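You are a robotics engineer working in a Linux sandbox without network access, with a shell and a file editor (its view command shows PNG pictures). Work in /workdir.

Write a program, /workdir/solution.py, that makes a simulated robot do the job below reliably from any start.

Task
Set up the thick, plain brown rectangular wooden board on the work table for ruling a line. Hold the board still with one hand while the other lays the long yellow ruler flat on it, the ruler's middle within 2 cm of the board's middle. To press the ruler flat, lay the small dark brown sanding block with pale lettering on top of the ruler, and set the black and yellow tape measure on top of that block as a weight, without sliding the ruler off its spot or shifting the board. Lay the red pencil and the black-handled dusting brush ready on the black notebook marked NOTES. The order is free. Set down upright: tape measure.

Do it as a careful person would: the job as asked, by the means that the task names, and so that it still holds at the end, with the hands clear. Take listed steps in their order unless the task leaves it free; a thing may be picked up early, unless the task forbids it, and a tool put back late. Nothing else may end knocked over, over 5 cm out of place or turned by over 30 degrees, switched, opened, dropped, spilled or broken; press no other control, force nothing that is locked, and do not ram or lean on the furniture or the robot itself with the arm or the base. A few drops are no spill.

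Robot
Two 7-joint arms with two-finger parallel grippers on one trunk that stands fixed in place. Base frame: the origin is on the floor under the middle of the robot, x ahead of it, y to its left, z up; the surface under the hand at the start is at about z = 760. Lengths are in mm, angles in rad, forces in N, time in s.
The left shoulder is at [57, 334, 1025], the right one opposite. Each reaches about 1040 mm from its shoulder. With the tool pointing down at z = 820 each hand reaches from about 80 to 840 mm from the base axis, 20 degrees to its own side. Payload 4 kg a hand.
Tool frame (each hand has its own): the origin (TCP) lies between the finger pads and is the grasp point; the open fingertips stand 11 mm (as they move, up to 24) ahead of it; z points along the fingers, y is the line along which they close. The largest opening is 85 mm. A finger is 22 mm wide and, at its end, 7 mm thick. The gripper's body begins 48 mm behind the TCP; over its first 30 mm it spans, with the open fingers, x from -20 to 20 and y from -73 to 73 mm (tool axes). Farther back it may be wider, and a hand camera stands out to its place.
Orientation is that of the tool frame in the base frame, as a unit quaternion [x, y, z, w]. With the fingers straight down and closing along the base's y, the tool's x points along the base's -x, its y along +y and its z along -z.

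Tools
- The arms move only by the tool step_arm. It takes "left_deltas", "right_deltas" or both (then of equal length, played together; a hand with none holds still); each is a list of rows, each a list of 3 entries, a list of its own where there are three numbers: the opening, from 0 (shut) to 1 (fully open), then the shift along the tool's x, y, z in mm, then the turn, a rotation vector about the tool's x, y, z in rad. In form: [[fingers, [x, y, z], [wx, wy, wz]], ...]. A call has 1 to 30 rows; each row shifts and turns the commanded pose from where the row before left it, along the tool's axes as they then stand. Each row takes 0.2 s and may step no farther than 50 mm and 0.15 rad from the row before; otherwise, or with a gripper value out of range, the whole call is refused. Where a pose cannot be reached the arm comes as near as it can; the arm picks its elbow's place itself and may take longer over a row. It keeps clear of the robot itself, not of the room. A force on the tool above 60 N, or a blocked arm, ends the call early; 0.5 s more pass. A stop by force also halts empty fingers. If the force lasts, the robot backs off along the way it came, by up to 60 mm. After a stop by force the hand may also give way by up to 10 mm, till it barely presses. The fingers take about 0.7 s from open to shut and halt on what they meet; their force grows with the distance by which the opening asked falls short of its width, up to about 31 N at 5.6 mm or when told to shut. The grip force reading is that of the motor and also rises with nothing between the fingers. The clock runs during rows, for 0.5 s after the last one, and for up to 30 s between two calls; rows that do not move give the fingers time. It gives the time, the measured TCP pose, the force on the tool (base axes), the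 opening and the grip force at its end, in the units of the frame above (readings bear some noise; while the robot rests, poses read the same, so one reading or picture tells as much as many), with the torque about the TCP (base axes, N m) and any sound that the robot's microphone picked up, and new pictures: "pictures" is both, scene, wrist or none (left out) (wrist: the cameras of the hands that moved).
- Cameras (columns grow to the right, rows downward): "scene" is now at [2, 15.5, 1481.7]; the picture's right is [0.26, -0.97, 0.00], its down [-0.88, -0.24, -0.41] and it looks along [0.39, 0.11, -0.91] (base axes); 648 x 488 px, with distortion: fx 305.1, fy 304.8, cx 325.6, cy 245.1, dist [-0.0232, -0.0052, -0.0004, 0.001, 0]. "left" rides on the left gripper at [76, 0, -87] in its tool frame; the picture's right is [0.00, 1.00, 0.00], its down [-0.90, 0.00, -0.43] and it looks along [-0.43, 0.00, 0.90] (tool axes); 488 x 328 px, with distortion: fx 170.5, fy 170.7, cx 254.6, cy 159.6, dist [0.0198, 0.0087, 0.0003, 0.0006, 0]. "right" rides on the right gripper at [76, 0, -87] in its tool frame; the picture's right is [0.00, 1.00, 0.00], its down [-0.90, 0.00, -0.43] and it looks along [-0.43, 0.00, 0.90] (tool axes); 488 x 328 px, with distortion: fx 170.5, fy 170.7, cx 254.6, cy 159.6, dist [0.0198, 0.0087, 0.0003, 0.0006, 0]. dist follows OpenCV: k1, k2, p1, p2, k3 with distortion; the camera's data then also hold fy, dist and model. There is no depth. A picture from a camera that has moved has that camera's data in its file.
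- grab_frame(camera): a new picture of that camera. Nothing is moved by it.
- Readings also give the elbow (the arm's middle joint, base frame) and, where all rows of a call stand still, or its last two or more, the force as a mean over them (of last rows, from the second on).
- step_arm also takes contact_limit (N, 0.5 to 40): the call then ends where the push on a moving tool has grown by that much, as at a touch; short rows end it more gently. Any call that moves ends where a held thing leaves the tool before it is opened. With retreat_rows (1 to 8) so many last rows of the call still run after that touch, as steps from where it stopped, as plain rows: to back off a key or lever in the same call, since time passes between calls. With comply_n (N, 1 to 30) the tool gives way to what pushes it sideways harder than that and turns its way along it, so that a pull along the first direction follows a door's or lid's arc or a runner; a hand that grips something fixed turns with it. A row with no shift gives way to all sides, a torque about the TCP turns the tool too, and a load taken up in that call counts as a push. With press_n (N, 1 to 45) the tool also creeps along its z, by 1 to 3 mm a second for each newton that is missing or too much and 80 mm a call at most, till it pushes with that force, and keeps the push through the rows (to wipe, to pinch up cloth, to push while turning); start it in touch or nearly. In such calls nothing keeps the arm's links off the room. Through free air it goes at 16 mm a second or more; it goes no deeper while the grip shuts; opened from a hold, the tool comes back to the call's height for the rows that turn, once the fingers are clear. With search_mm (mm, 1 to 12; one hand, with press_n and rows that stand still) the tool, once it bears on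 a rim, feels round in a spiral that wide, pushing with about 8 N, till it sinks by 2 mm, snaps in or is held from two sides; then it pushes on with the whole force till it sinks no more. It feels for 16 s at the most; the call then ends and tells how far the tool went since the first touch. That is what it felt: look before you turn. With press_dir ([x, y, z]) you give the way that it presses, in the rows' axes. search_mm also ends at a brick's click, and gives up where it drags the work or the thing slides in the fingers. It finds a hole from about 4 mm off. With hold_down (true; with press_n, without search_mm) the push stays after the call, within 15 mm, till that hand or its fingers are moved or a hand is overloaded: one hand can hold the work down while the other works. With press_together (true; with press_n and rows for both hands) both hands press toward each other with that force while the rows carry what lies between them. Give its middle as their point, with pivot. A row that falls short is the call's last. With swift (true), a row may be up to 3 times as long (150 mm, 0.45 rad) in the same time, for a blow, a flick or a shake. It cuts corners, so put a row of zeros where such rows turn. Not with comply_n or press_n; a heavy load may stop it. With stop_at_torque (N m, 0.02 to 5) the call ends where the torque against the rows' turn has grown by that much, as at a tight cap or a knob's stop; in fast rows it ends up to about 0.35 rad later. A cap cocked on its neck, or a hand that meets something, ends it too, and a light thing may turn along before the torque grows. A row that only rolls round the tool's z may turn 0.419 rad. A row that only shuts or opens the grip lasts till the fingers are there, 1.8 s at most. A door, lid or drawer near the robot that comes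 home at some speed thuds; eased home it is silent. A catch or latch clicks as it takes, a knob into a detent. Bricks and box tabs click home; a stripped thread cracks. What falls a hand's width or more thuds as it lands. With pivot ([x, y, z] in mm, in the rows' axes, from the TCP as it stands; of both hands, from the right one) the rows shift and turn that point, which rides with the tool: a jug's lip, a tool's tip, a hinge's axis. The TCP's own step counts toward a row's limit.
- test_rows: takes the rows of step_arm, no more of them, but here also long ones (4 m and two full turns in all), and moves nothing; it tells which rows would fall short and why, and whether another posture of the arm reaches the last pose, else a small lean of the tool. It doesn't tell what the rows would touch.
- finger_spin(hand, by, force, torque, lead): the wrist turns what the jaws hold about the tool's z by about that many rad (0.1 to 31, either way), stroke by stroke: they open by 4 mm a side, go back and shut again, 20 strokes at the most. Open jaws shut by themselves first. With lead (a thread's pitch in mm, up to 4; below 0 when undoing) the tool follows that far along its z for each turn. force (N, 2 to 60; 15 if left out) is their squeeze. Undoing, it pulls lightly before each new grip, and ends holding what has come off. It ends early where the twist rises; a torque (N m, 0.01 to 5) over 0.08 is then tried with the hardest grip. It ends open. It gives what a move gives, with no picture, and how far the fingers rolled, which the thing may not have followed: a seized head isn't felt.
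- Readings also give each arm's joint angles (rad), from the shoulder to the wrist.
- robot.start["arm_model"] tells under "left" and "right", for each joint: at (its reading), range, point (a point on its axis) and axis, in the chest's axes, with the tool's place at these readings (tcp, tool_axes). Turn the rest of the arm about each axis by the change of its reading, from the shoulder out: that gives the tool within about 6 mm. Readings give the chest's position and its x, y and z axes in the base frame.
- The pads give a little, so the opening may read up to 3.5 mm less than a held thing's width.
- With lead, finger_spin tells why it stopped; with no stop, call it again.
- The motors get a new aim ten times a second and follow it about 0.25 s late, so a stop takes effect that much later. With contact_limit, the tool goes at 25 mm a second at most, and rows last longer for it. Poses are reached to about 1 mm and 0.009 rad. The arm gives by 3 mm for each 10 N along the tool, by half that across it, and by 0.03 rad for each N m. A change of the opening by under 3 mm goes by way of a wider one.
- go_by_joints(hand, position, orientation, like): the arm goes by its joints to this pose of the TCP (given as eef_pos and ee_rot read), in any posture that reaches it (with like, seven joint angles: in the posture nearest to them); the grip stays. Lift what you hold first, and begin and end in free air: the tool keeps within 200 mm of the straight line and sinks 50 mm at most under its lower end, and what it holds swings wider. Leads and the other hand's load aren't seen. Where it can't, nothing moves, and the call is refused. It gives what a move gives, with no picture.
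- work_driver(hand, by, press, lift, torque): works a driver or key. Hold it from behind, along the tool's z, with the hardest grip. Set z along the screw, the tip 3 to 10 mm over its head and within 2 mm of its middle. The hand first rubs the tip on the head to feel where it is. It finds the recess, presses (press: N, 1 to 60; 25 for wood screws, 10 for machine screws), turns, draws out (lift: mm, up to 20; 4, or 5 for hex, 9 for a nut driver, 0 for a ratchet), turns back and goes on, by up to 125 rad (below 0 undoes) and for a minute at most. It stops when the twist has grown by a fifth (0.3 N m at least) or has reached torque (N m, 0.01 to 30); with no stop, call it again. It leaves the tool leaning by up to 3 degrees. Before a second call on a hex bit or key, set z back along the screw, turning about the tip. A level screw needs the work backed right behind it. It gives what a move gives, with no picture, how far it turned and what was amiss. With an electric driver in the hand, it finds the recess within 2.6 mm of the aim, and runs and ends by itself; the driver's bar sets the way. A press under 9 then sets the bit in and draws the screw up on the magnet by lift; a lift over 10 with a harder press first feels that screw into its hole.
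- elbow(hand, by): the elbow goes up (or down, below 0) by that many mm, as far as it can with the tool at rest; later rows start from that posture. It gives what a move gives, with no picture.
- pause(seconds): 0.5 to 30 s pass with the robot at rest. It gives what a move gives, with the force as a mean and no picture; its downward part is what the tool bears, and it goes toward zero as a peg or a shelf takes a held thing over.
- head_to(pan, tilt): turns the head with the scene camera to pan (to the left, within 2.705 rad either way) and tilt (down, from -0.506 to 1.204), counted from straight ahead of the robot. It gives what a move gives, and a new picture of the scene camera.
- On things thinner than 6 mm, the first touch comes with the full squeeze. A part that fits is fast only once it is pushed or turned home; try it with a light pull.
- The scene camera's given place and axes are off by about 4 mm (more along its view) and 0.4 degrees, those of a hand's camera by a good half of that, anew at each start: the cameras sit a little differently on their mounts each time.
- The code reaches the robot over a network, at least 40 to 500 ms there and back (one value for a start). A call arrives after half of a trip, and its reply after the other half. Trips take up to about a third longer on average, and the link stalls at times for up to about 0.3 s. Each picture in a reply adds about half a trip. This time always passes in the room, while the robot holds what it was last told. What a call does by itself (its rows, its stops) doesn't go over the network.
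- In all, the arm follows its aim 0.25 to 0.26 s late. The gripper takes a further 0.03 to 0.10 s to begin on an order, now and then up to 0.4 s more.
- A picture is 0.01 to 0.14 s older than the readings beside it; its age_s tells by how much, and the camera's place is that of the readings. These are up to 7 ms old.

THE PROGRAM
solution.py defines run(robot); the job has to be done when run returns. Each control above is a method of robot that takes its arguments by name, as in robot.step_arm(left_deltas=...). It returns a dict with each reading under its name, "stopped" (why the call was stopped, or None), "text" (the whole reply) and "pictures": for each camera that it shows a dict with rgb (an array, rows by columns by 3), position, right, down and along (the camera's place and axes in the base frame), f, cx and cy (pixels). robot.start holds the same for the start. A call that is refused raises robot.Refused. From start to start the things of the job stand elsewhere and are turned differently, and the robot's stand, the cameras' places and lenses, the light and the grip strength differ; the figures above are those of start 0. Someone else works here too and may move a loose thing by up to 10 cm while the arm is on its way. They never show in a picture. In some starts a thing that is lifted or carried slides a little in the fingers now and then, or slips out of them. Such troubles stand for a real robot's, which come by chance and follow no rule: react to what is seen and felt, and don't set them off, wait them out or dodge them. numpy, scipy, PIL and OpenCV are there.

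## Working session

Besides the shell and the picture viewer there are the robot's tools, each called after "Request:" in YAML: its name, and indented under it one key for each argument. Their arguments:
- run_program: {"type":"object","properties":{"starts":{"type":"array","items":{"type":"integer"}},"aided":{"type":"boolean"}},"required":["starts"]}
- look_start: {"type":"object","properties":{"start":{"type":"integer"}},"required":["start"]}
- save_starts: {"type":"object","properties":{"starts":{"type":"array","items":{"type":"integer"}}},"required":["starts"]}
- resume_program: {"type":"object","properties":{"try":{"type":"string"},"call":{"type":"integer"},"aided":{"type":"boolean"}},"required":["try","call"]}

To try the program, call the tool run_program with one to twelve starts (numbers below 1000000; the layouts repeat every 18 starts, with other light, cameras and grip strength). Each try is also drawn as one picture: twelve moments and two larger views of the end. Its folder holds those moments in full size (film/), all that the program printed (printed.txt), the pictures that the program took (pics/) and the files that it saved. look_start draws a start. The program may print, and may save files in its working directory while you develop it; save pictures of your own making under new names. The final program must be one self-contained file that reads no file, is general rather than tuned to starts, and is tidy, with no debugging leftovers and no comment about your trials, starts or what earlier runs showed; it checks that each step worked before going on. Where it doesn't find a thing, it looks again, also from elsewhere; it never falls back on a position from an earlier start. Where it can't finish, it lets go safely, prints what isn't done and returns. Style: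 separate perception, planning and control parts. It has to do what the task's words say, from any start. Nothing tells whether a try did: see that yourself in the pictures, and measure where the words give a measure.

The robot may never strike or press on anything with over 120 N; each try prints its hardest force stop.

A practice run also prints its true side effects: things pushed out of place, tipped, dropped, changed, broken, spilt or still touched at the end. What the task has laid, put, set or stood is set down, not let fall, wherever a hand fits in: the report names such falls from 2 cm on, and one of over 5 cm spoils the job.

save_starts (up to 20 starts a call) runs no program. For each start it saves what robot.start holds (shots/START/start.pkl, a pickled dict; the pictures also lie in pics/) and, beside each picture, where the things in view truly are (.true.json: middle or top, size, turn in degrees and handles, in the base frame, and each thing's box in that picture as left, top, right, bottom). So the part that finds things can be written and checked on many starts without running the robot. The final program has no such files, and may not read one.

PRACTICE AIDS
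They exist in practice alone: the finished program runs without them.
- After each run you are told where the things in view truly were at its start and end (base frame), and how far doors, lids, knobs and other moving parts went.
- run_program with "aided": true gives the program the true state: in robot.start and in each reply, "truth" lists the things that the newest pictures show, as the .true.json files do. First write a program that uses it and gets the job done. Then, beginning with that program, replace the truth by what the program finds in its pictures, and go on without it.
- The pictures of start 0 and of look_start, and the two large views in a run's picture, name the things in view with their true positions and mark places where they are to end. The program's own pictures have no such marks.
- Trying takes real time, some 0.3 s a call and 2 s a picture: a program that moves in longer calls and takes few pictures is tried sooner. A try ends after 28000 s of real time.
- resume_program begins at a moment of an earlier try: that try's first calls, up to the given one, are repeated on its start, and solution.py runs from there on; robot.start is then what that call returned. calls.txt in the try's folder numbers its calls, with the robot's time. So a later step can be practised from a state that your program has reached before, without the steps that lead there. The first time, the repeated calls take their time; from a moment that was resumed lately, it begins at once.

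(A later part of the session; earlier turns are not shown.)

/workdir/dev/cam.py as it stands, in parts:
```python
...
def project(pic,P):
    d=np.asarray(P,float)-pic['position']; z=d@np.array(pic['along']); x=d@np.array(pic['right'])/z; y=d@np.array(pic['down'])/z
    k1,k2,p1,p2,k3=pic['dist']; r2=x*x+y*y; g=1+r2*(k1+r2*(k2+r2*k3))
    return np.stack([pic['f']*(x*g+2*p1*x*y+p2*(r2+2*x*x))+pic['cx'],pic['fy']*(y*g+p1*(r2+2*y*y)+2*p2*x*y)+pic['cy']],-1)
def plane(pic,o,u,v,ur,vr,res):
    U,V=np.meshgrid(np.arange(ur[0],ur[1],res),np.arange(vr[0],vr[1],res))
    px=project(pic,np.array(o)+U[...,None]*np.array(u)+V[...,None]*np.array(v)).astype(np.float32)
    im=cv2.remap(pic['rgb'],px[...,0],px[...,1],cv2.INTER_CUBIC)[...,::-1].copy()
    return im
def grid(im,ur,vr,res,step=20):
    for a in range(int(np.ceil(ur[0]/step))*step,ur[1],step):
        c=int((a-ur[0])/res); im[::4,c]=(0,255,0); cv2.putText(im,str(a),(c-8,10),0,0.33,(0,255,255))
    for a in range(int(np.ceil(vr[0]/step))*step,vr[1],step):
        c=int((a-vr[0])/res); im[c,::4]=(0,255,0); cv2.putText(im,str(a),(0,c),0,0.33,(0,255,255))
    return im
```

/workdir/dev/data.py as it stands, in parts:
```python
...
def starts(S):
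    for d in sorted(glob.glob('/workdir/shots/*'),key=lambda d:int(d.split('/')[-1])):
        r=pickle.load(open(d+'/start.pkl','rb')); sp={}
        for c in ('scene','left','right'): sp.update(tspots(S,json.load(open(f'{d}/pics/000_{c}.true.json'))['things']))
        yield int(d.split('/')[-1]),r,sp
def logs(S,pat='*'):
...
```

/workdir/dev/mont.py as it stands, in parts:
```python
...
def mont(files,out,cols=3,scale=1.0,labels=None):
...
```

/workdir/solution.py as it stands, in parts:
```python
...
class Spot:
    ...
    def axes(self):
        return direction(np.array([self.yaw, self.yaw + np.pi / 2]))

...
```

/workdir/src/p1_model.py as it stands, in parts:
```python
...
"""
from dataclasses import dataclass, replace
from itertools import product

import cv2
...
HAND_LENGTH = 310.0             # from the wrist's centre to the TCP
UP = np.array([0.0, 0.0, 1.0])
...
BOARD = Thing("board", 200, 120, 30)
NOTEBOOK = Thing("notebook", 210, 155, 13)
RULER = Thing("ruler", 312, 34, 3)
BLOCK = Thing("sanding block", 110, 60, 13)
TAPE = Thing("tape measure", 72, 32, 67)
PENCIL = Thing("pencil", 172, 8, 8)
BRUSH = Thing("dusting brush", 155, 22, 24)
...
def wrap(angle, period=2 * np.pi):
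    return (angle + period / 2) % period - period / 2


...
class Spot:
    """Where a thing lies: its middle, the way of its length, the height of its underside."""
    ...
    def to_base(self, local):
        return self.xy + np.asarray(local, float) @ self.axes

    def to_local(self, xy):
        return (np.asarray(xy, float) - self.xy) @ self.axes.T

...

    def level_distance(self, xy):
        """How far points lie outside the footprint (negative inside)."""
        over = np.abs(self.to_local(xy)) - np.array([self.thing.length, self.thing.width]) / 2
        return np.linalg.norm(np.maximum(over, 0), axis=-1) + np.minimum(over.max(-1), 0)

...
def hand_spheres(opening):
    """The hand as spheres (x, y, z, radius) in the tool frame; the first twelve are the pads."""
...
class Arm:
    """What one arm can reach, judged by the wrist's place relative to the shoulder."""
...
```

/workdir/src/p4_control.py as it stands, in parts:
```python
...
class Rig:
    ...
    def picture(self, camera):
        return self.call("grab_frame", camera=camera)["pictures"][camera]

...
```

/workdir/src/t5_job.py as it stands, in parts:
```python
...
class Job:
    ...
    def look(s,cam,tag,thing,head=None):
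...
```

View /workdir/view/a.png

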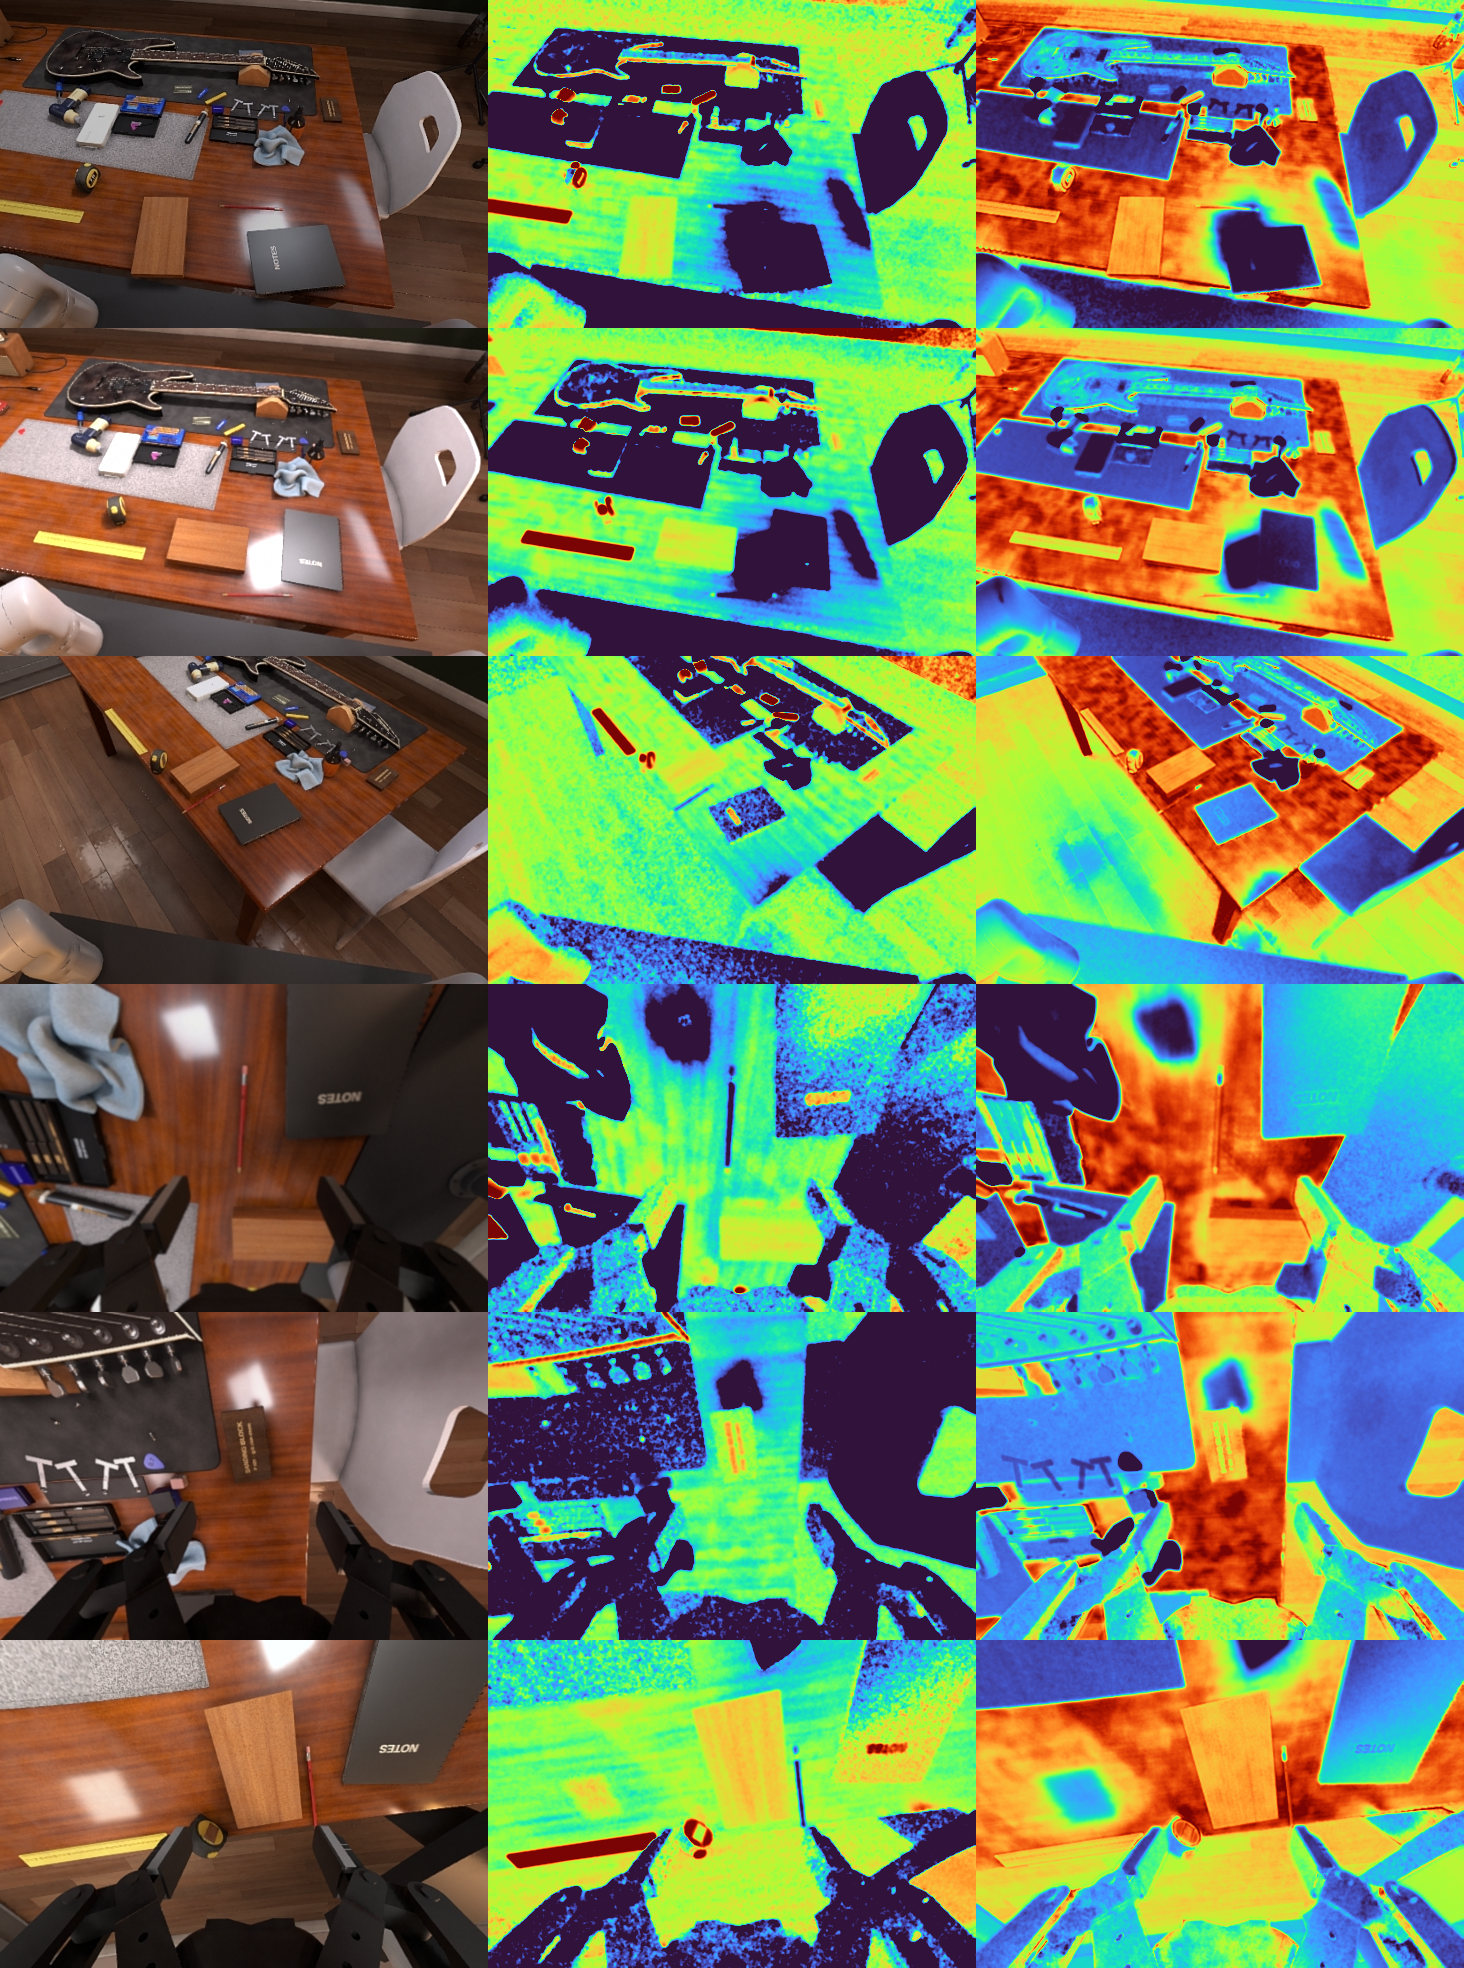

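```bash
cd /workdir; cat > /tmp/st3.py <<'EOF'
import sys; sys.path[:0]=['/workdir','/workdir/dev']
import solution as S, numpy as np, cv2
from data import *; from cam import *; from mont import mont
Ls=list(logs(S,'011*'))+list(logs(S,'006*'))
ims=[]
for th,tag,z,idx in ((S.BRUSH,'hover',11,(0,3,6,7)),(S.BRUSH,'survey',11,(2,5)),(S.BRUSH,'placed',11,(9,10,11)),(S.PENCIL,'hover',4,(0,3,5)),(S.PENCIL,'survey',4,(0,2,3)),(S.TAPE,'hover',40,(0,2,4)),(S.TAPE,'survey',40,(0,2,4))):
    for i in idx:
        e=next(e for e in Ls[i] if e['tag']==tag and e['thing'] in (th,None)); p=list(e['r']['pictures'].values())[0]; sp=e['spots'][th]
        im=plane(p,[*sp.xy,sp.base+z],[*sp.axes[0],0],[*-sp.axes[1],0],(-110,110),(-45,45) if th is not S.TAPE else (-55,55),0.45)
        ims.append(grid(im,(-110,110),(-45,45) if th is not S.TAPE else (-55,55),0.45))
mont(ims,'view/a.png',3,1.0)
EOF
python3 /tmp/st3.py
```

```text
(no output)
```

View /workdir/view/a.png

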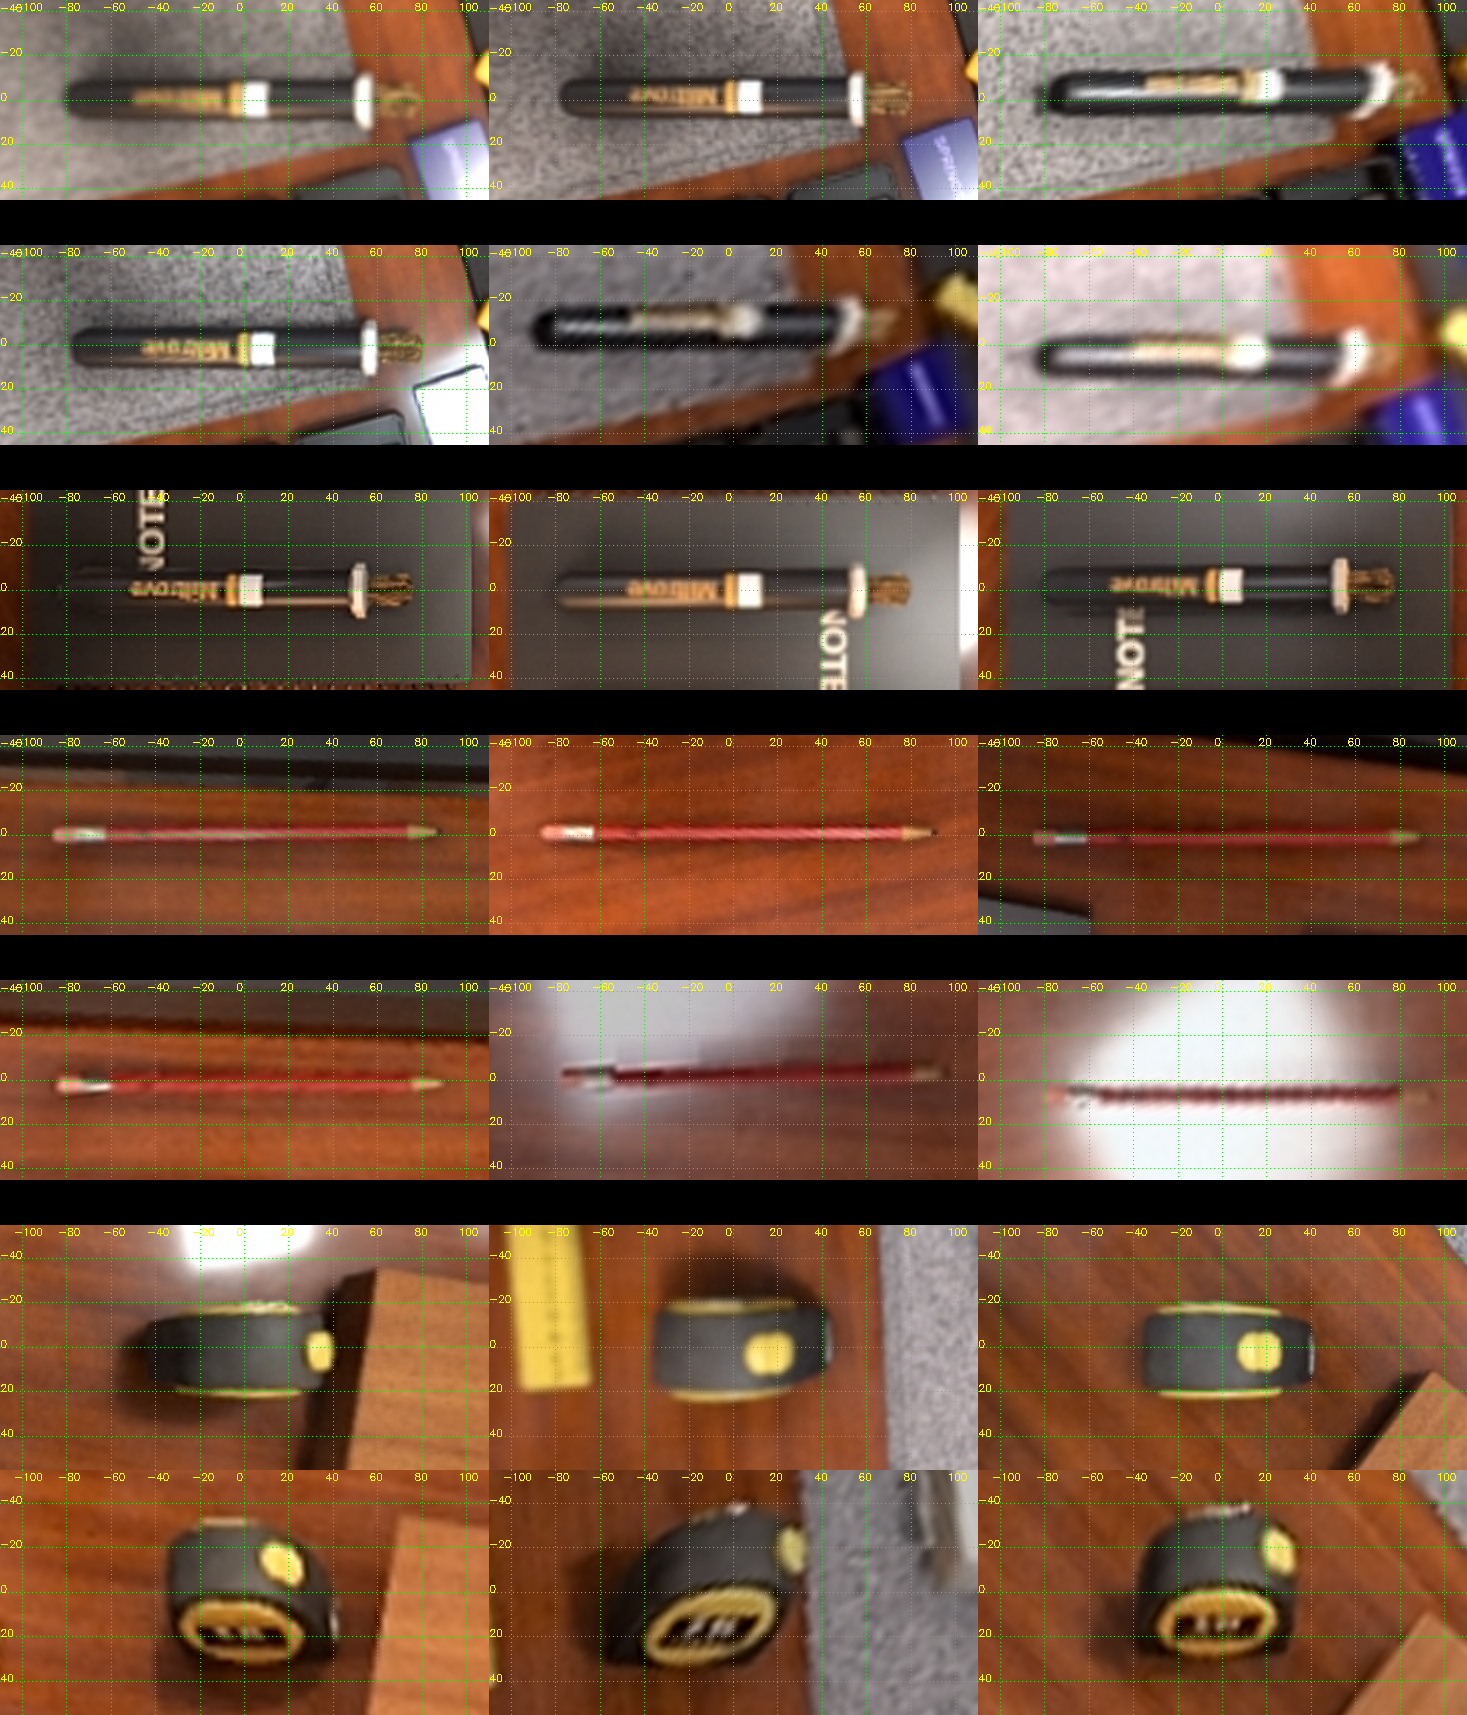

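```bash
cd /workdir; cat > /tmp/st4.py <<'EOF'
import sys; sys.path[:0]=['/workdir','/workdir/dev']
import solution as S, numpy as np, cv2
from data import *; from cam import *; from mont import mont
c=[]
for L in logs(S):
    for e in L:
        for cam,p in e['r']['pictures'].items():
            sp=e['spots'].get(S.TAPE)
            if sp is None or S.TAPE not in e['seen'] or any(h[0]=='tape measure' for h in e['held'].values()) or cam=='scene': continue
            d=p['position']-[*sp.xy,sp.base+33]; n=np.linalg.norm(d); px=project(p,[*sp.xy,sp.base+33])
            if not(60<px[0]<430 and 30<px[1]<170): continue
            f=d[:2]@sp.axes[1]/n
            c.append((abs(f)**2/n,np.sign(f),p,sp))
c.sort(key=lambda x:-x[0]); ims=[]
for _,s,p,sp in c[:16:2]:
    im=plane(p,[*(sp.xy+s*16*sp.axes[1]),sp.base],[*sp.axes[0],0],[0,0,-1],(-50,50),(-80,15),0.27)
    ims.append(grid(im,(-50,50),(-80,15),0.27,10))
mont(ims,'view/a.png',4,1.0)
EOF
python3 /tmp/st4.py
```

```text
(no output)
```

View /workdir/view/a.png

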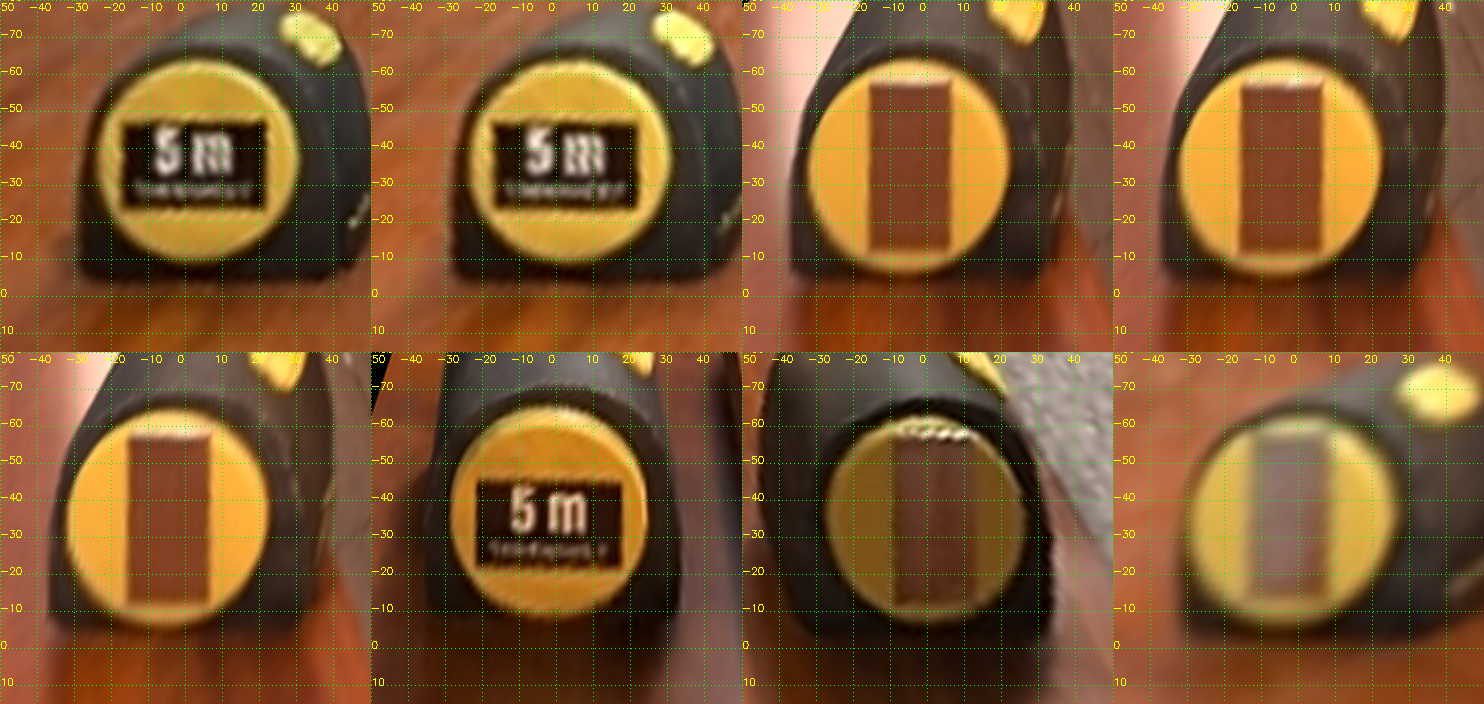

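```bash
cd /workdir; cat > src/p2_perception.py <<'EOF'


# ======================================================================================
# Perception: colours, models of how the things look, and the search for them in a picture
# ======================================================================================

LIGHT, GREEN, BLUE, HUE = range(4)      # a pixel's features
NEUTRAL = 0.4                           # the evidence of a probe that cannot be seen


def between(values, none_below, low, high, none_above):
    """1 from low to high, falling to 0 at the outer bounds."""
    return np.clip(np.minimum((values - none_below) / (low - none_below),
                              (none_above - values) / (none_above - high)), 0, 1)


def ramp(values, none, full):
    return np.clip((values - none) / (full - none), 0, 1)


def colour_features(rgb):
    """Log brightness and hue, both relative to the table's wood, and green and blue over red."""
    red, green, blue = cv2.split(cv2.GaussianBlur(rgb.astype(np.float32), (0, 0), 0.6) + 4)
    light, hue = np.log(red + green + blue), (green - blue) / np.maximum(red - blue, 12)
    wood = (blue < 0.36 * red) & (red > 60) & (np.abs(hue - 0.32) < 0.1)
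    usual = [np.median(f[wood]) for f in (light, hue)] if wood.mean() > 0.02 else (5.55, 0.32)
    return cv2.merge([light - usual[0], green / red, blue / red, hue - usual[1]])


def yellow(f):
    return ramp(f[..., HUE], 0.13, 0.24) * ramp(f[..., BLUE], 0.75, 0.6) * ramp(f[..., LIGHT], -0.9, -0.5)


def light_wood(f):
    return (between(f[..., HUE], 0, 0.04, 0.14, 0.24) * between(f[..., BLUE], 0.2, 0.28, 0.48, 0.62)
            * ramp(f[..., LIGHT], -0.5, -0.1))


def dark_wood(f):
    return (between(f[..., HUE], -0.12, -0.03, 0.2, 0.35) * between(f[..., BLUE], 0.28, 0.37, 0.6, 0.72)
            * between(f[..., LIGHT], -1.5, -1.0, 0.1, 0.5))


def grey(f):
    return between(f[..., BLUE], 0.42, 0.6, 1.15, 1.4) * between(f[..., LIGHT], -1.6, -1.1, 0.6, 1.1)


def black(f):
    return between(f[..., BLUE], 0.42, 0.6, 1.25, 1.6) * ramp(f[..., LIGHT], 0.5, 0.1)


def contrast(a, b):
    """Whether two colours differ as they do across the edge of a thing."""
    step = (a - b)[..., :3] * np.float32([1.0, 3.0, 2.0])
    return ramp(np.sqrt(np.einsum("...i,...i", step, step)), 0.06, 0.36)


# A cue turns the features at a station's few probes into evidence from 0 to 1.

def patch(colour):
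    """Probes of which one at least has this colour."""
    return lambda f: colour(f).max(-1)


def edge(colour):
    """A probe of this colour, and probes beyond the thing's outline that differ from it."""
    return lambda f: (0.3 + 0.7 * colour(f[..., 0, :])) * contrast(f[..., :1, :], f[..., 1:, :]).max(-1)


def red_line(f):
    """A probe that is redder than those at both its sides, on wood or on a pale ground."""
    step = f[..., 1:, :] - f[..., :1, :]
    redder = np.maximum(ramp(step[..., GREEN], 0.01, 0.1), ramp(step[..., HUE], 0.02, 0.12))
    return redder.min(-1) * ramp(f[..., 0, HUE], 0.02, -0.08) * ramp(f[..., 0, GREEN], 0.98, 0.85)


def brighter(f):
    """A probe that is far brighter than the others."""
    return ramp(f[..., 0, LIGHT] - f[..., 1:, LIGHT].max(-1), 0.1, 0.6)


@dataclass(frozen=True, eq=False)
class Part:
    """Stations on a thing that are judged together, each with its probes in the thing's frame."""
    cue: callable
    probes: np.ndarray          # stations x probes x 3
    weight: float = 1.0
    normals: np.ndarray = None  # of stations that can face away from the camera


def stations(xs, ys, z, *offsets):
    """Stations on a level grid, each with probes at these offsets (or one at the station)."""
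    points = np.array(list(product(xs, ys, [z])), float)
    return points[:, None] + np.array(offsets or [(0, 0, 0)], float)


def slab_parts(thing, colour, slack):
    """A flat box of one colour: its middle, its whole top, and its four edges."""
    x, y, z = thing.length / 2, thing.width / 2, thing.height
    along, across = (np.linspace(-0.85, 0.85, int(np.clip(half / 12, 3, 9))) * half for half in (x, y))
    core = 0.6 * y * np.array([-1, 0, 1])
    parts = [Part(patch(colour), stations(core, core, z), 0.3),
             Part(patch(colour), stations(along, 0.7 * y * np.array([-1, 0, 1]), z), 1.5)]
    for sign in (-1, 1):
        step = sign * slack
        parts += [Part(edge(colour), stations(along, [sign * y], z, (0, -step, 0), (0, step, 0), (0, step, -z))),
                  Part(edge(colour), stations([sign * x], across, z, (-step, 0, 0), (step, 0, 0), (step, 0, -z)),
                       min(1.0, 2 * y / x + 0.2))]
    return parts


def pencil_parts(slack):
    """A red line that ends in a ferrule and a bare point."""
    beside = [(0, 0, 0), (0, -5.5 - slack, 0), (0, 5.5 + slack, 0)]
    parts = [Part(red_line, stations(xs, [0], 5, *beside))
             for xs in (np.linspace(-18, 18, 5), np.linspace(-58, -26, 5), np.linspace(26, 58, 5))]
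    ends = Part(lambda f: 1 - red_line(f), stations([-101, -93, 93, 101], [0], 5, *beside), 0.7)
    tips = Part(lambda f: contrast(f[..., 0, :], f[..., 1, :]),
                np.array([[(x, 0, 5), (0.68 * x, 0, 5)] for x in (-79, -70, 70, 79)], float), 0.3)
    return parts + [ends, tips]


def brush_parts(slack):
    """A black barrel with a white band and, before the bristles, a pale collar."""
    def dark_across(xs):
        return Part(patch(black), stations(xs, [0], 12, (0, -5, 0), (0, 5, 0)))

    def brighter_than(xs, ys, z, back):
        return Part(lambda f: brighter(np.stack([f[..., 0, :], np.minimum(f[..., 1, :], f[..., 2, :])], -2)),
                    stations(xs, ys, z, (0, 0, 0), (back, -4, -3), (back, 4, -3)))

    along, out = [-68, -55, -40, -25, 26, 40], 9 + slack
    sides = [Part(edge(black), stations(along, [0], 11, (0, 5 * sign, 0), (0, (out + 2) * sign, 0)), 0.4)
             for sign in (-1, 1)]
    butt = Part(edge(black), stations([-78], [0], 11, (slack + 2, 0, 0), (-slack - 2, 0, 0)), 0.2)
    return [brighter_than([5, 11], [-3, 3], 16, 22), dark_across([24, 34, 44]), dark_across([-70, -62, -54]),
            brighter_than([56], [-6, 0, 6], 15, -16), *sides, butt]


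def tape_parts(slack):
    """A round black case with a yellow button on its top and a yellow disc on each side."""
    angles = np.radians([-30, 0, 25, 100, 125, 150, 180, 210])
    radial = np.repeat(np.stack([np.cos(angles), 0 * angles, np.sin(angles)], 1), 2, 0)
    band = 31 * radial + [-2, 0, 34] + np.tile([[0, -7, 0], [0, 7, 0]], (len(angles), 1))
    corners = np.array(list(product((-1, 1), repeat=3)))
    discs = corners * 16.0 + [-2, 0, 34]
    button = stations([13, 20], [-3, 3], 64)
    top, out = [-18, -2, 12], 16 + slack
    sides = [Part(edge(black), stations(top, [0], 60, (0, 8 * sign, 0), (0, out * sign, 0), (0, out * sign, -52)), 0.7)
             for sign in (-1, 1)]
    ends = [Part(edge(black), stations([-2], [-8, 8], 50, (20 * sign, 0, 8), ((33 + slack) * sign, 0, -10),
                                       ((35 + slack) * sign, 0, -48)), 0.4) for sign in (-1, 1)]
    core = Part(patch(lambda f: np.maximum(black(f), yellow(f))), stations([-9, 0, 9], [-9, 0, 9], 34), 0.3)
    return [core, Part(patch(yellow), button), Part(patch(black), band[:, None], 1.5, radial),
            Part(patch(yellow), discs[:, None], 1.0, corners * [0, 1, 0]), *sides, *ends]


@dataclass(frozen=True)
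class Look:
    """How a thing is searched for. The first of its parts is a small one at its middle."""
    parts: callable             # of the slack allowed at its edges
    step: float                 # of the coarse search, in mm at the middle and at the ends
    period: float = np.pi       # the turn after which it looks the same


LOOKS = {
    BOARD: Look(partial(slab_parts, BOARD, light_wood), 8),
    NOTEBOOK: Look(partial(slab_parts, NOTEBOOK, grey), 8),
    RULER: Look(partial(slab_parts, RULER, yellow), 8),
    BLOCK: Look(partial(slab_parts, BLOCK, dark_wood), 6),
    TAPE: Look(tape_parts, 6, 2 * np.pi),
    PENCIL: Look(pencil_parts, 4),
    BRUSH: Look(brush_parts, 4, 2 * np.pi),
}


@dataclass(frozen=True)
class Sighting:
    spot: Spot
    score: float                # from 0 to 1
    seen: float                 # the share of the thing's parts that were in view


class View:
    """One picture as colour features, without lens distortion and without the robot itself."""

    def __init__(self, picture, body):
        rgb, self.position = picture["rgb"], np.asarray(picture["position"], float)
        lens = np.array([[picture["f"], 0, picture["cx"]], [0, picture.get("fy", picture["f"]), picture["cy"]], [0, 0, 1]])
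        self.matrix = lens @ np.array([picture[axis] for axis in ("right", "down", "along")], float)
        self.size = rgb.shape[1::-1]
        maps = cv2.initUndistortRectifyMap(lens, np.asarray(picture.get("dist", np.zeros(5)), float),
                                           None, lens, self.size, cv2.CV_32FC1)
        self.features = self.sample(colour_features(rgb), *maps)
        self.features[self.covered(body)] = np.nan

    @staticmethod
    def sample(image, columns, rows):
        return cv2.remap(image, columns.astype(np.float32), rows.astype(np.float32), cv2.INTER_LINEAR,
                         borderValue=(np.nan,) * 4)

    def covered(self, spheres):
        """The pixels whose rays meet one of the spheres."""
        columns, rows = np.meshgrid(*(np.arange(1.5, n, 4) for n in self.size))
        rays = np.stack([columns, rows, np.ones_like(rows)], -1) @ np.linalg.inv(self.matrix).T
        centres = spheres[:, :3] - self.position
        tangents = (centres ** 2).sum(1) - spheres[:, 3] ** 2
        ahead = rays @ centres[tangents > 0].T / np.linalg.norm(rays, axis=-1, keepdims=True)
        hit = (ahead > np.sqrt(tangents[tangents > 0])).any(-1)
        return cv2.resize(hit.astype(np.float32), self.size) > 0.1

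    def project(self, points):
        pixels = (points - self.position) @ self.matrix.T
        return pixels[..., :2] / np.maximum(pixels[..., 2:], 1e-3)

    def without(self, spots, margin=3.0):
        """The features with these things blanked out."""
        blank = np.zeros(self.size[::-1], np.uint8)
        for spot in spots:
            corners = spot.corners(margin)
            if ((corners - self.position) @ self.matrix[2]).min() > 5:
                cv2.fillConvexPoly(blank, cv2.convexHull(self.project(corners).round().astype(np.int32)), 1)
        return np.where(blank[..., None], np.float32(np.nan), self.features)


class Finder:
    """Searches one view for one thing."""

    def __init__(self, view, thing, hiding=()):
        self.view, self.thing, self.look = view, thing, LOOKS[thing]
        self.features = view.without(hiding)

    def judge(self, poses, base, parts):
        """For each pose (x, y, yaw): how well the parts match, and the share of them in view."""
        chunks = [self.judge_few(poses[i:i + 8000], base, parts) for i in range(0, len(poses), 8000)]
        return np.concatenate(chunks, 1)

    def judge_few(self, poses, base, parts):
        turns = Rotation.from_rotvec(poses[:, 2:] * UP).as_matrix()
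        origins = np.column_stack([poses[:, :2], np.full(len(poses), base)]) - self.view.position
        matrices = (self.view.matrix @ np.dstack([turns, origins])).astype(np.float32)
        total, seen, weights = 0.0, 0.0, 0.0
        for part in parts:
            probes = part.probes.reshape(-1, 3)
            u, v, depth = np.moveaxis(matrices @ np.float32([*probes.T, np.ones(len(probes))]), 1, 0)
            depth = np.maximum(depth, 1e-3)
            features = self.view.sample(self.features, u / depth, v / depth)
            evidence = part.cue(features.reshape(len(poses), *part.probes.shape[:2], 4))
            counts = np.ones(evidence.shape)
            if part.normals is not None:
                eye = -np.einsum("nij,ni->nj", turns, origins)[:, None] - part.probes[:, 0]
                counts = ramp((eye * part.normals).sum(-1) / np.linalg.norm(eye, axis=-1), 0.1, 0.3) + 1e-6
            weight, count = part.weight * counts.max(1), counts.sum(1)
            total += weight * np.log(0.08 + 0.92 * (np.nan_to_num(evidence, nan=NEUTRAL) * counts).sum(1) / count)
            seen += weight * (np.isfinite(evidence) * counts).sum(1) / count
            weights += weight
        return np.array([np.exp(total / weights), seen / weights])

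    def refine(self, spot):
        """The best match near a spot."""
        pose, arm = np.array([*spot.xy, spot.yaw]), self.thing.length / 2
        grid = np.array(list(product(np.linspace(-1, 1, 7), repeat=3))) / [1, 1, arm]
        for span, slack in ((1.5 * self.look.step, 5.0), (6.0, 3.5), (4.0, 2.5), (3.0, 2.5)):
            poses = pose + span * grid @ Rotation.from_rotvec(-pose[2] * UP).as_matrix()
            scores, seen = self.judge(poses, spot.base, self.look.parts(slack))
            shares = np.exp((scores - scores.max()) / 0.015)
            pose = shares @ poses / shares.sum()
        return Sighting(replace(spot, xy=pose[:2], yaw=pose[2]), scores.max(), seen[scores.argmax()])

    def search(self, centre, radius, base, allowed=None, count=4):
        """The best few matches with their middles in a circle, best first."""
        step, parts = self.look.step, self.look.parts(0.8 * self.look.step)
        offsets = np.stack(np.meshgrid(*[np.arange(-radius, radius, step)] * 2), -1).reshape(-1, 2)
        middles = centre + offsets[np.hypot(*offsets.T) < radius]
        middles = middles[allowed(middles)] if allowed else middles
        if not len(middles):
            return []

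        def turned(number):
            yaws = np.arange(number) * self.look.period / number
            return np.column_stack([np.repeat(middles, number, 0), np.tile(yaws, len(middles))])

        if len(middles) > 1500:
            scores, seen = self.judge(turned(6), base, parts[:1])
            middles = middles[np.argsort(-(scores * seen).reshape(-1, 6).max(1))[:6000]]
        poses = turned(int(self.look.period * self.thing.length / 2 / step))
        scores = self.judge(poses, base, parts[1:3])[0]
        poses = poses[np.argsort(-scores)[:20000]]
        scores, found = self.judge(poses, base, parts)[0], []
        for _ in range(count):
            best = poses[scores.argmax()]
            found.append(self.refine(Spot(self.thing, best[:2], best[2], base)))
            alike = np.abs(wrap(poses[:, 2] - best[2], self.look.period)) < 0.5
            scores[alike & (np.hypot(*(poses[:, :2] - best[:2]).T) < 25)] = 0
        return sorted(found, key=lambda sighting: -sighting.score)
EOF
python3 - <<'EOF'
import re
s=open('/workdir/src/p1_model.py').read()
s=s.replace("from dataclasses import dataclass, replace\n","from dataclasses import dataclass, replace\nfrom functools import partial\n")
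s=s.replace('''    def level_distance(self, xy):''','''    def corners(self, margin=0.0):
        """The eight corners of the box around the thing, widened by a margin."""
        half = np.array([self.thing.length, self.thing.width]) / 2 + margin
        return np.array([[*self.to_base(half * signs), z] for *signs, z
                         in product((-1, 1), (-1, 1), (self.base, self.top))])

    def level_distance(self, xy):''')
s+='''

def body_spheres(reading, arms):
    """Both arms with their hands as spheres (x, y, z, radius) in the base frame."""
    spheres = []
    for hand, arm in arms.items():
        axes = Rotation.from_quat(reading[f"{hand}_ee_rot"]).as_matrix()
        own = hand_spheres(reading[f"{hand}_width"])
        own = np.vstack([own, (own[:16] + own[4:20]) / 2, (3 * own[8:16] + own[12:20]) / 4])
        own[:, :3] = reading[f"{hand}_eef_pos"] + own[:, :3] @ axes.T
        wrist, elbow = reading[f"{hand}_eef_pos"] - HAND_LENGTH * axes[:, 2], reading[f"{hand}_elbow"]
        joints = [wrist, elbow, arm.shoulder, arm.shoulder - 300 * UP]
        links = np.vstack([np.linspace(a, b, 9) for a, b in zip(joints, joints[1:])])
        spheres += [own + [0, 0, 0, 2], np.column_stack([links, np.full(len(links), 62.0)])]
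    return np.vstack(spheres)
'''
open('/workdir/src/p1_model.py','w').write(s)
EOF
cat > dev/build.sh <<'EOF'
#!/bin/sh
cd /workdir; cat src/p1_model.py src/p2_perception.py src/p3_planning.py src/p4_control.py > dev/lib.py
EOF
chmod +x dev/build.sh; dev/build.sh
cat > /tmp/m.py <<'EOF'
import sys; sys.path[:0]=['/workdir/dev']
import lib as S, numpy as np, cv2
from data import *; from mont import mont
Ls=list(logs(S,'006_start1')); L=Ls[0]
arms={h:S.Arm(h,L[0]['r']) for h in S.HANDS}; ims=[]
for e in [L[i] for i in (0,2,3,5,18,22,23,28,37)]:
    c,p=list(e['r']['pictures'].items())[0]
    v=S.View(p,S.body_spheres(e['r'],arms))
    K=np.array([[p['f'],0,p['cx']],[0,p['fy'],p['cy']],[0,0,1]])
    im=cv2.undistort(p['rgb'],K,p['dist'])[...,::-1].copy(); m=np.isnan(v.features[...,0])
    im=(255*(im/255)**0.7).astype(np.uint8); im[m,1]=np.minimum(im[m,1].astype(int)+70,255); ims.append(cv2.resize(im,(488,328)))
mont(ims,'view/a.png',3,1.0)
EOF
python3 /tmp/m.py
```

```text
(no output)
```

View /workdir/view/a.png

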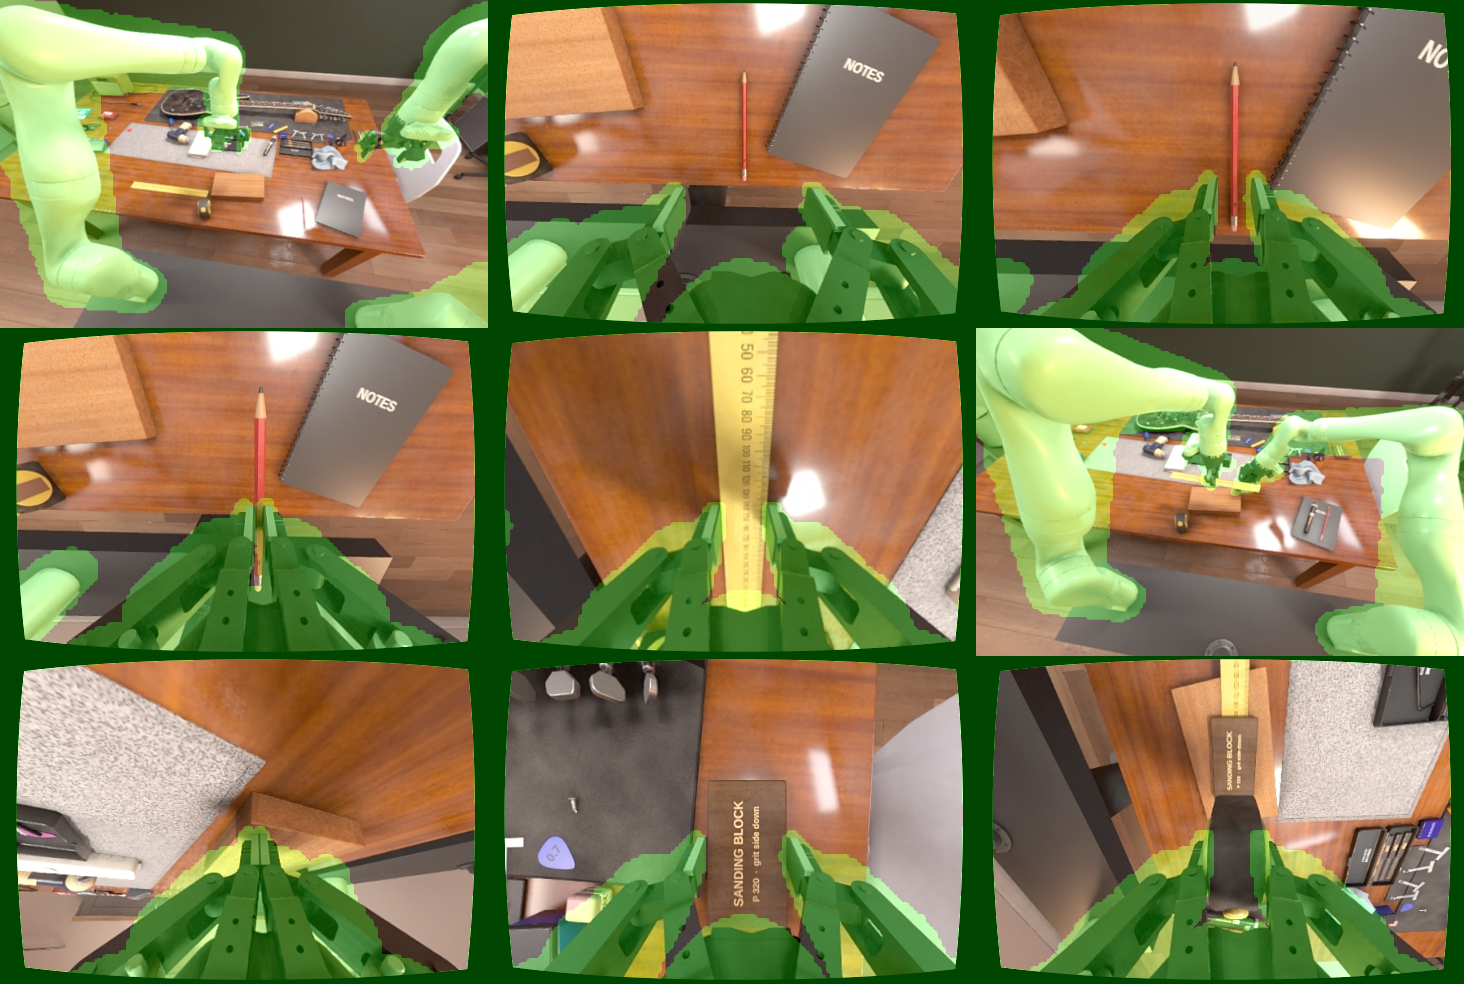

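```bash
cd /workdir; python3 - <<'EOF'
s=open('/workdir/src/p1_model.py').read()
s=s.replace("""        own = np.vstack([own, (own[:16] + own[4:20]) / 2, (3 * own[8:16] + own[12:20]) / 4])
""","""        pivots = np.array([(14 * i, 16 * j, -66, 9) for i, j in product((-1, 1), repeat=2)])
        knuckles = np.linspace(own[8:12] + [0, 0, -16, 2], pivots, 5).reshape(-1, 4)
        own = np.vstack([own, (own[:16] + own[4:20]) / 2, knuckles])
""")
open('/workdir/src/p1_model.py','w').write(s)
EOF
dev/build.sh
cat > dev/ev_scene.py <<'EOF'
import sys,time; sys.path[:0]=['/workdir/dev']
import lib as S, numpy as np, cv2
from data import *
from multiprocessing import Pool
cv2.setNumThreads(1)
names=sys.argv[1].split(',') if len(sys.argv)>1 and sys.argv[1]!='all' else ['BOARD','NOTEBOOK','RULER','BLOCK','TAPE','PENCIL','BRUSH']
items=[]
for L in logs(S,'0[01][561]*'):
    arms={h:S.Arm(h,L[0]['r']) for h in S.HANDS}
    for e in L:
        if e['tag']=='survey': items.append((e['run'][4:],e['r'],arms,e['spots']))
if len(sys.argv)>2:
    for k,r,sp in starts(S):
        if k>=18: items.append((f's{k}',r,{h:S.Arm(h,r) for h in S.HANDS},sp))
def one(i):
    name,r,arms,sp=items[i]; v=S.View(r['pictures']['scene'],S.body_spheres(r,arms)); out={}
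    for n in names:
        th=getattr(S,n)
        if th not in sp: continue
        t0=time.process_time(); F=S.Finder(v,th); true=F.refine(sp[th])
        if true.seen<0.7: continue
        res=F.search(np.array([450.,50.]),800,760.,allowed=lambda m:(m[:,0]>100)&(m[:,0]<1080),count=6)
        good=[s for s in res if np.linalg.norm(s.spot.xy-sp[th].xy)<25 and abs(S.wrap(s.spot.yaw-sp[th].yaw,np.pi))<0.3]
        bad=[s for s in res if not any(s is g for g in good) and np.linalg.norm(s.spot.xy-sp[th].xy)>25]
        out[n]=(name,good[0].score if good else 0,bad[0].score if bad else 0,true.score,*sp[th].to_local(res[0].spot.xy),np.degrees(S.wrap(res[0].spot.yaw-sp[th].yaw,np.pi)),time.process_time()-t0,bad[0].spot.xy-sp[S.BRUSH].xy if bad and S.BRUSH in sp else None)
    return out
with Pool(2) as p: R=p.map(one,range(len(items)))
for n in names:
    rows=[r[n] for r in R if n in r]; A=np.array([r[1:8] for r in rows]); ok=A[:,0]>A[:,1]
    print(f"{n:8} ok {ok.sum()}/{len(A)} true {A[:,2].min():.2f}/{np.median(A[:,2]):.2f} false {np.median(A[:,1]):.2f}/{A[:,1].max():.2f} err",np.abs(A[ok,3:6]).max(0).round(1),'bias',A[ok,3:6].mean(0).round(1),f't {A[:,6].mean():.1f}')
    for r in rows:
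        if r[1]<r[2]+0.08: print('     ',r[0],np.round(r[1:7],2),None if r[8] is None else r[8].round())
EOF
time python3 dev/ev_scene.py all 2>&1 | tail -40
```

```text
      start39 [ 0.91  0.87  0.91 -1.85  0.58  6.4 ] [ 83. -82.]
      start40 [ 0.93  0.88  0.93 -5.42  3.85 -1.78] [ 80. -69.]
      start41 [ 0.9   0.87  0.9   2.79  9.8  -0.55] [332. 201.]
      start42 [  0.     0.88   0.88 409.21 144.45  53.29] [ 88. -73.]
      start43 [   0.      0.88    0.87 -175.73  438.59  -13.59] [ 81. -83.]
      start44 [   0.      0.88    0.76 -321.55  454.95   -3.87] [ -12. -151.]
      start45 [ 0.93  0.87  0.93  0.49  4.37 -0.79] [ 86. -78.]
      start46 [  0.89   0.84   0.89  11.54   0.93 -14.85] [108. -59.]
PENCIL   ok 7/15 true 0.90/1.00 false 1.00/1.00 err [8.2 8.3 0.8] bias [ 4.  -3.6  0.1] t 1.9
      start0 [ 1.    0.97  1.   -0.7  -7.12  0.32] [190. 448.]
      start8 [   0.98    1.      0.98 -395.42  -25.73   86.81] [-77. -77.]
      start0 [ 1.    0.97  1.   -0.7  -7.12  0.32] [190. 448.]
      start1 [  1.     1.     1.   420.33 338.86  88.89] [ 45. 201.]
      start2 [   1.      1.      1.    296.49 -567.42   -2.46] [111. 358.]
      start4 [1.   0.99 1.   8.08 2.33 0.64] [ 26. 214.]
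      start38 [ 1.    0.96  1.    5.5  -0.   -0.38] [ 195. -615.]
      start39 [ 1.    0.99  1.    1.95  0.99 -0.79] [202. 316.]
      start40 [ 1.    1.    1.   11.63  2.95  1.83] [ 95. 359.]
      start41 [ 0.99  0.98  1.    5.73 -6.11  0.35] [ 38. 212.]
      start42 [   0.99    1.      0.98 -450.62 -604.21  -67.58] [194. 442.]
      start43 [   1.      1.      1.   -209.19 -397.75  -69.3 ] [  -0. -316.]
      start44 [   0.91    1.      0.9  -408.57  -29.4    85.04] [-64. -83.]
      start45 [  0.99   1.     0.99 524.54 607.65 -66.97] [198. 441.]
      start46 [ 1.    1.    1.    8.17 -8.29  0.04] [ 110. -572.]
BRUSH    ok 3/15 true 0.97/0.99 false 0.98/1.00 err [21.6  4.2  1. ] bias [ 7.7 -0.1 -0.6] t 1.5
      start0 [  0.     0.98   0.99 115.32 318.68  47.69] [194. 278.]
      start8 [   0.      1.      0.99  372.59 -124.29   71.69] [  79. -385.]
      start0 [  0.     0.98   0.99 115.32 318.68  47.69] [194. 278.]
      start1 [ 0.97  0.97  0.97 21.6  -1.   -0.96] [ 50. -99.]
      start2 [   0.      0.98    0.99   70.88 -131.91  -42.58] [  34. -146.]
      start4 [  0.     0.97   0.99 120.6  306.37  48.5 ] [196. 265.]
      start38 [   0.      0.98    0.99  373.12 -189.38   58.14] [ 311. -279.]
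      start39 [ 1.    0.99  1.    0.47 -3.62 -0.47] [ 302. -322.]
      start40 [  0.99   1.     0.99  52.68 482.03 -54.36] [176. 452.]
      start41 [   0.      0.98    0.98  396.63 -210.44  -67.95] [ 329. -306.]
      start42 [  0.     1.     0.99  66.2  482.28 -54.25] [189. 449.]
      start43 [  0.     1.     0.98 108.16 364.05  88.45] [199. 324.]
      start44 [   0.      0.99    0.99  395.17 -165.86   48.64] [  54. -425.]
      start45 [ 0.99  0.98  0.99  1.01  4.25 -0.38] [  17. -160.]
      start46 [   0.      0.98    0.99   37.16 -149.27   88.19] [  -3. -154.]
real	1m15.559s
user	2m19.932s
sys	0m1.265s
```

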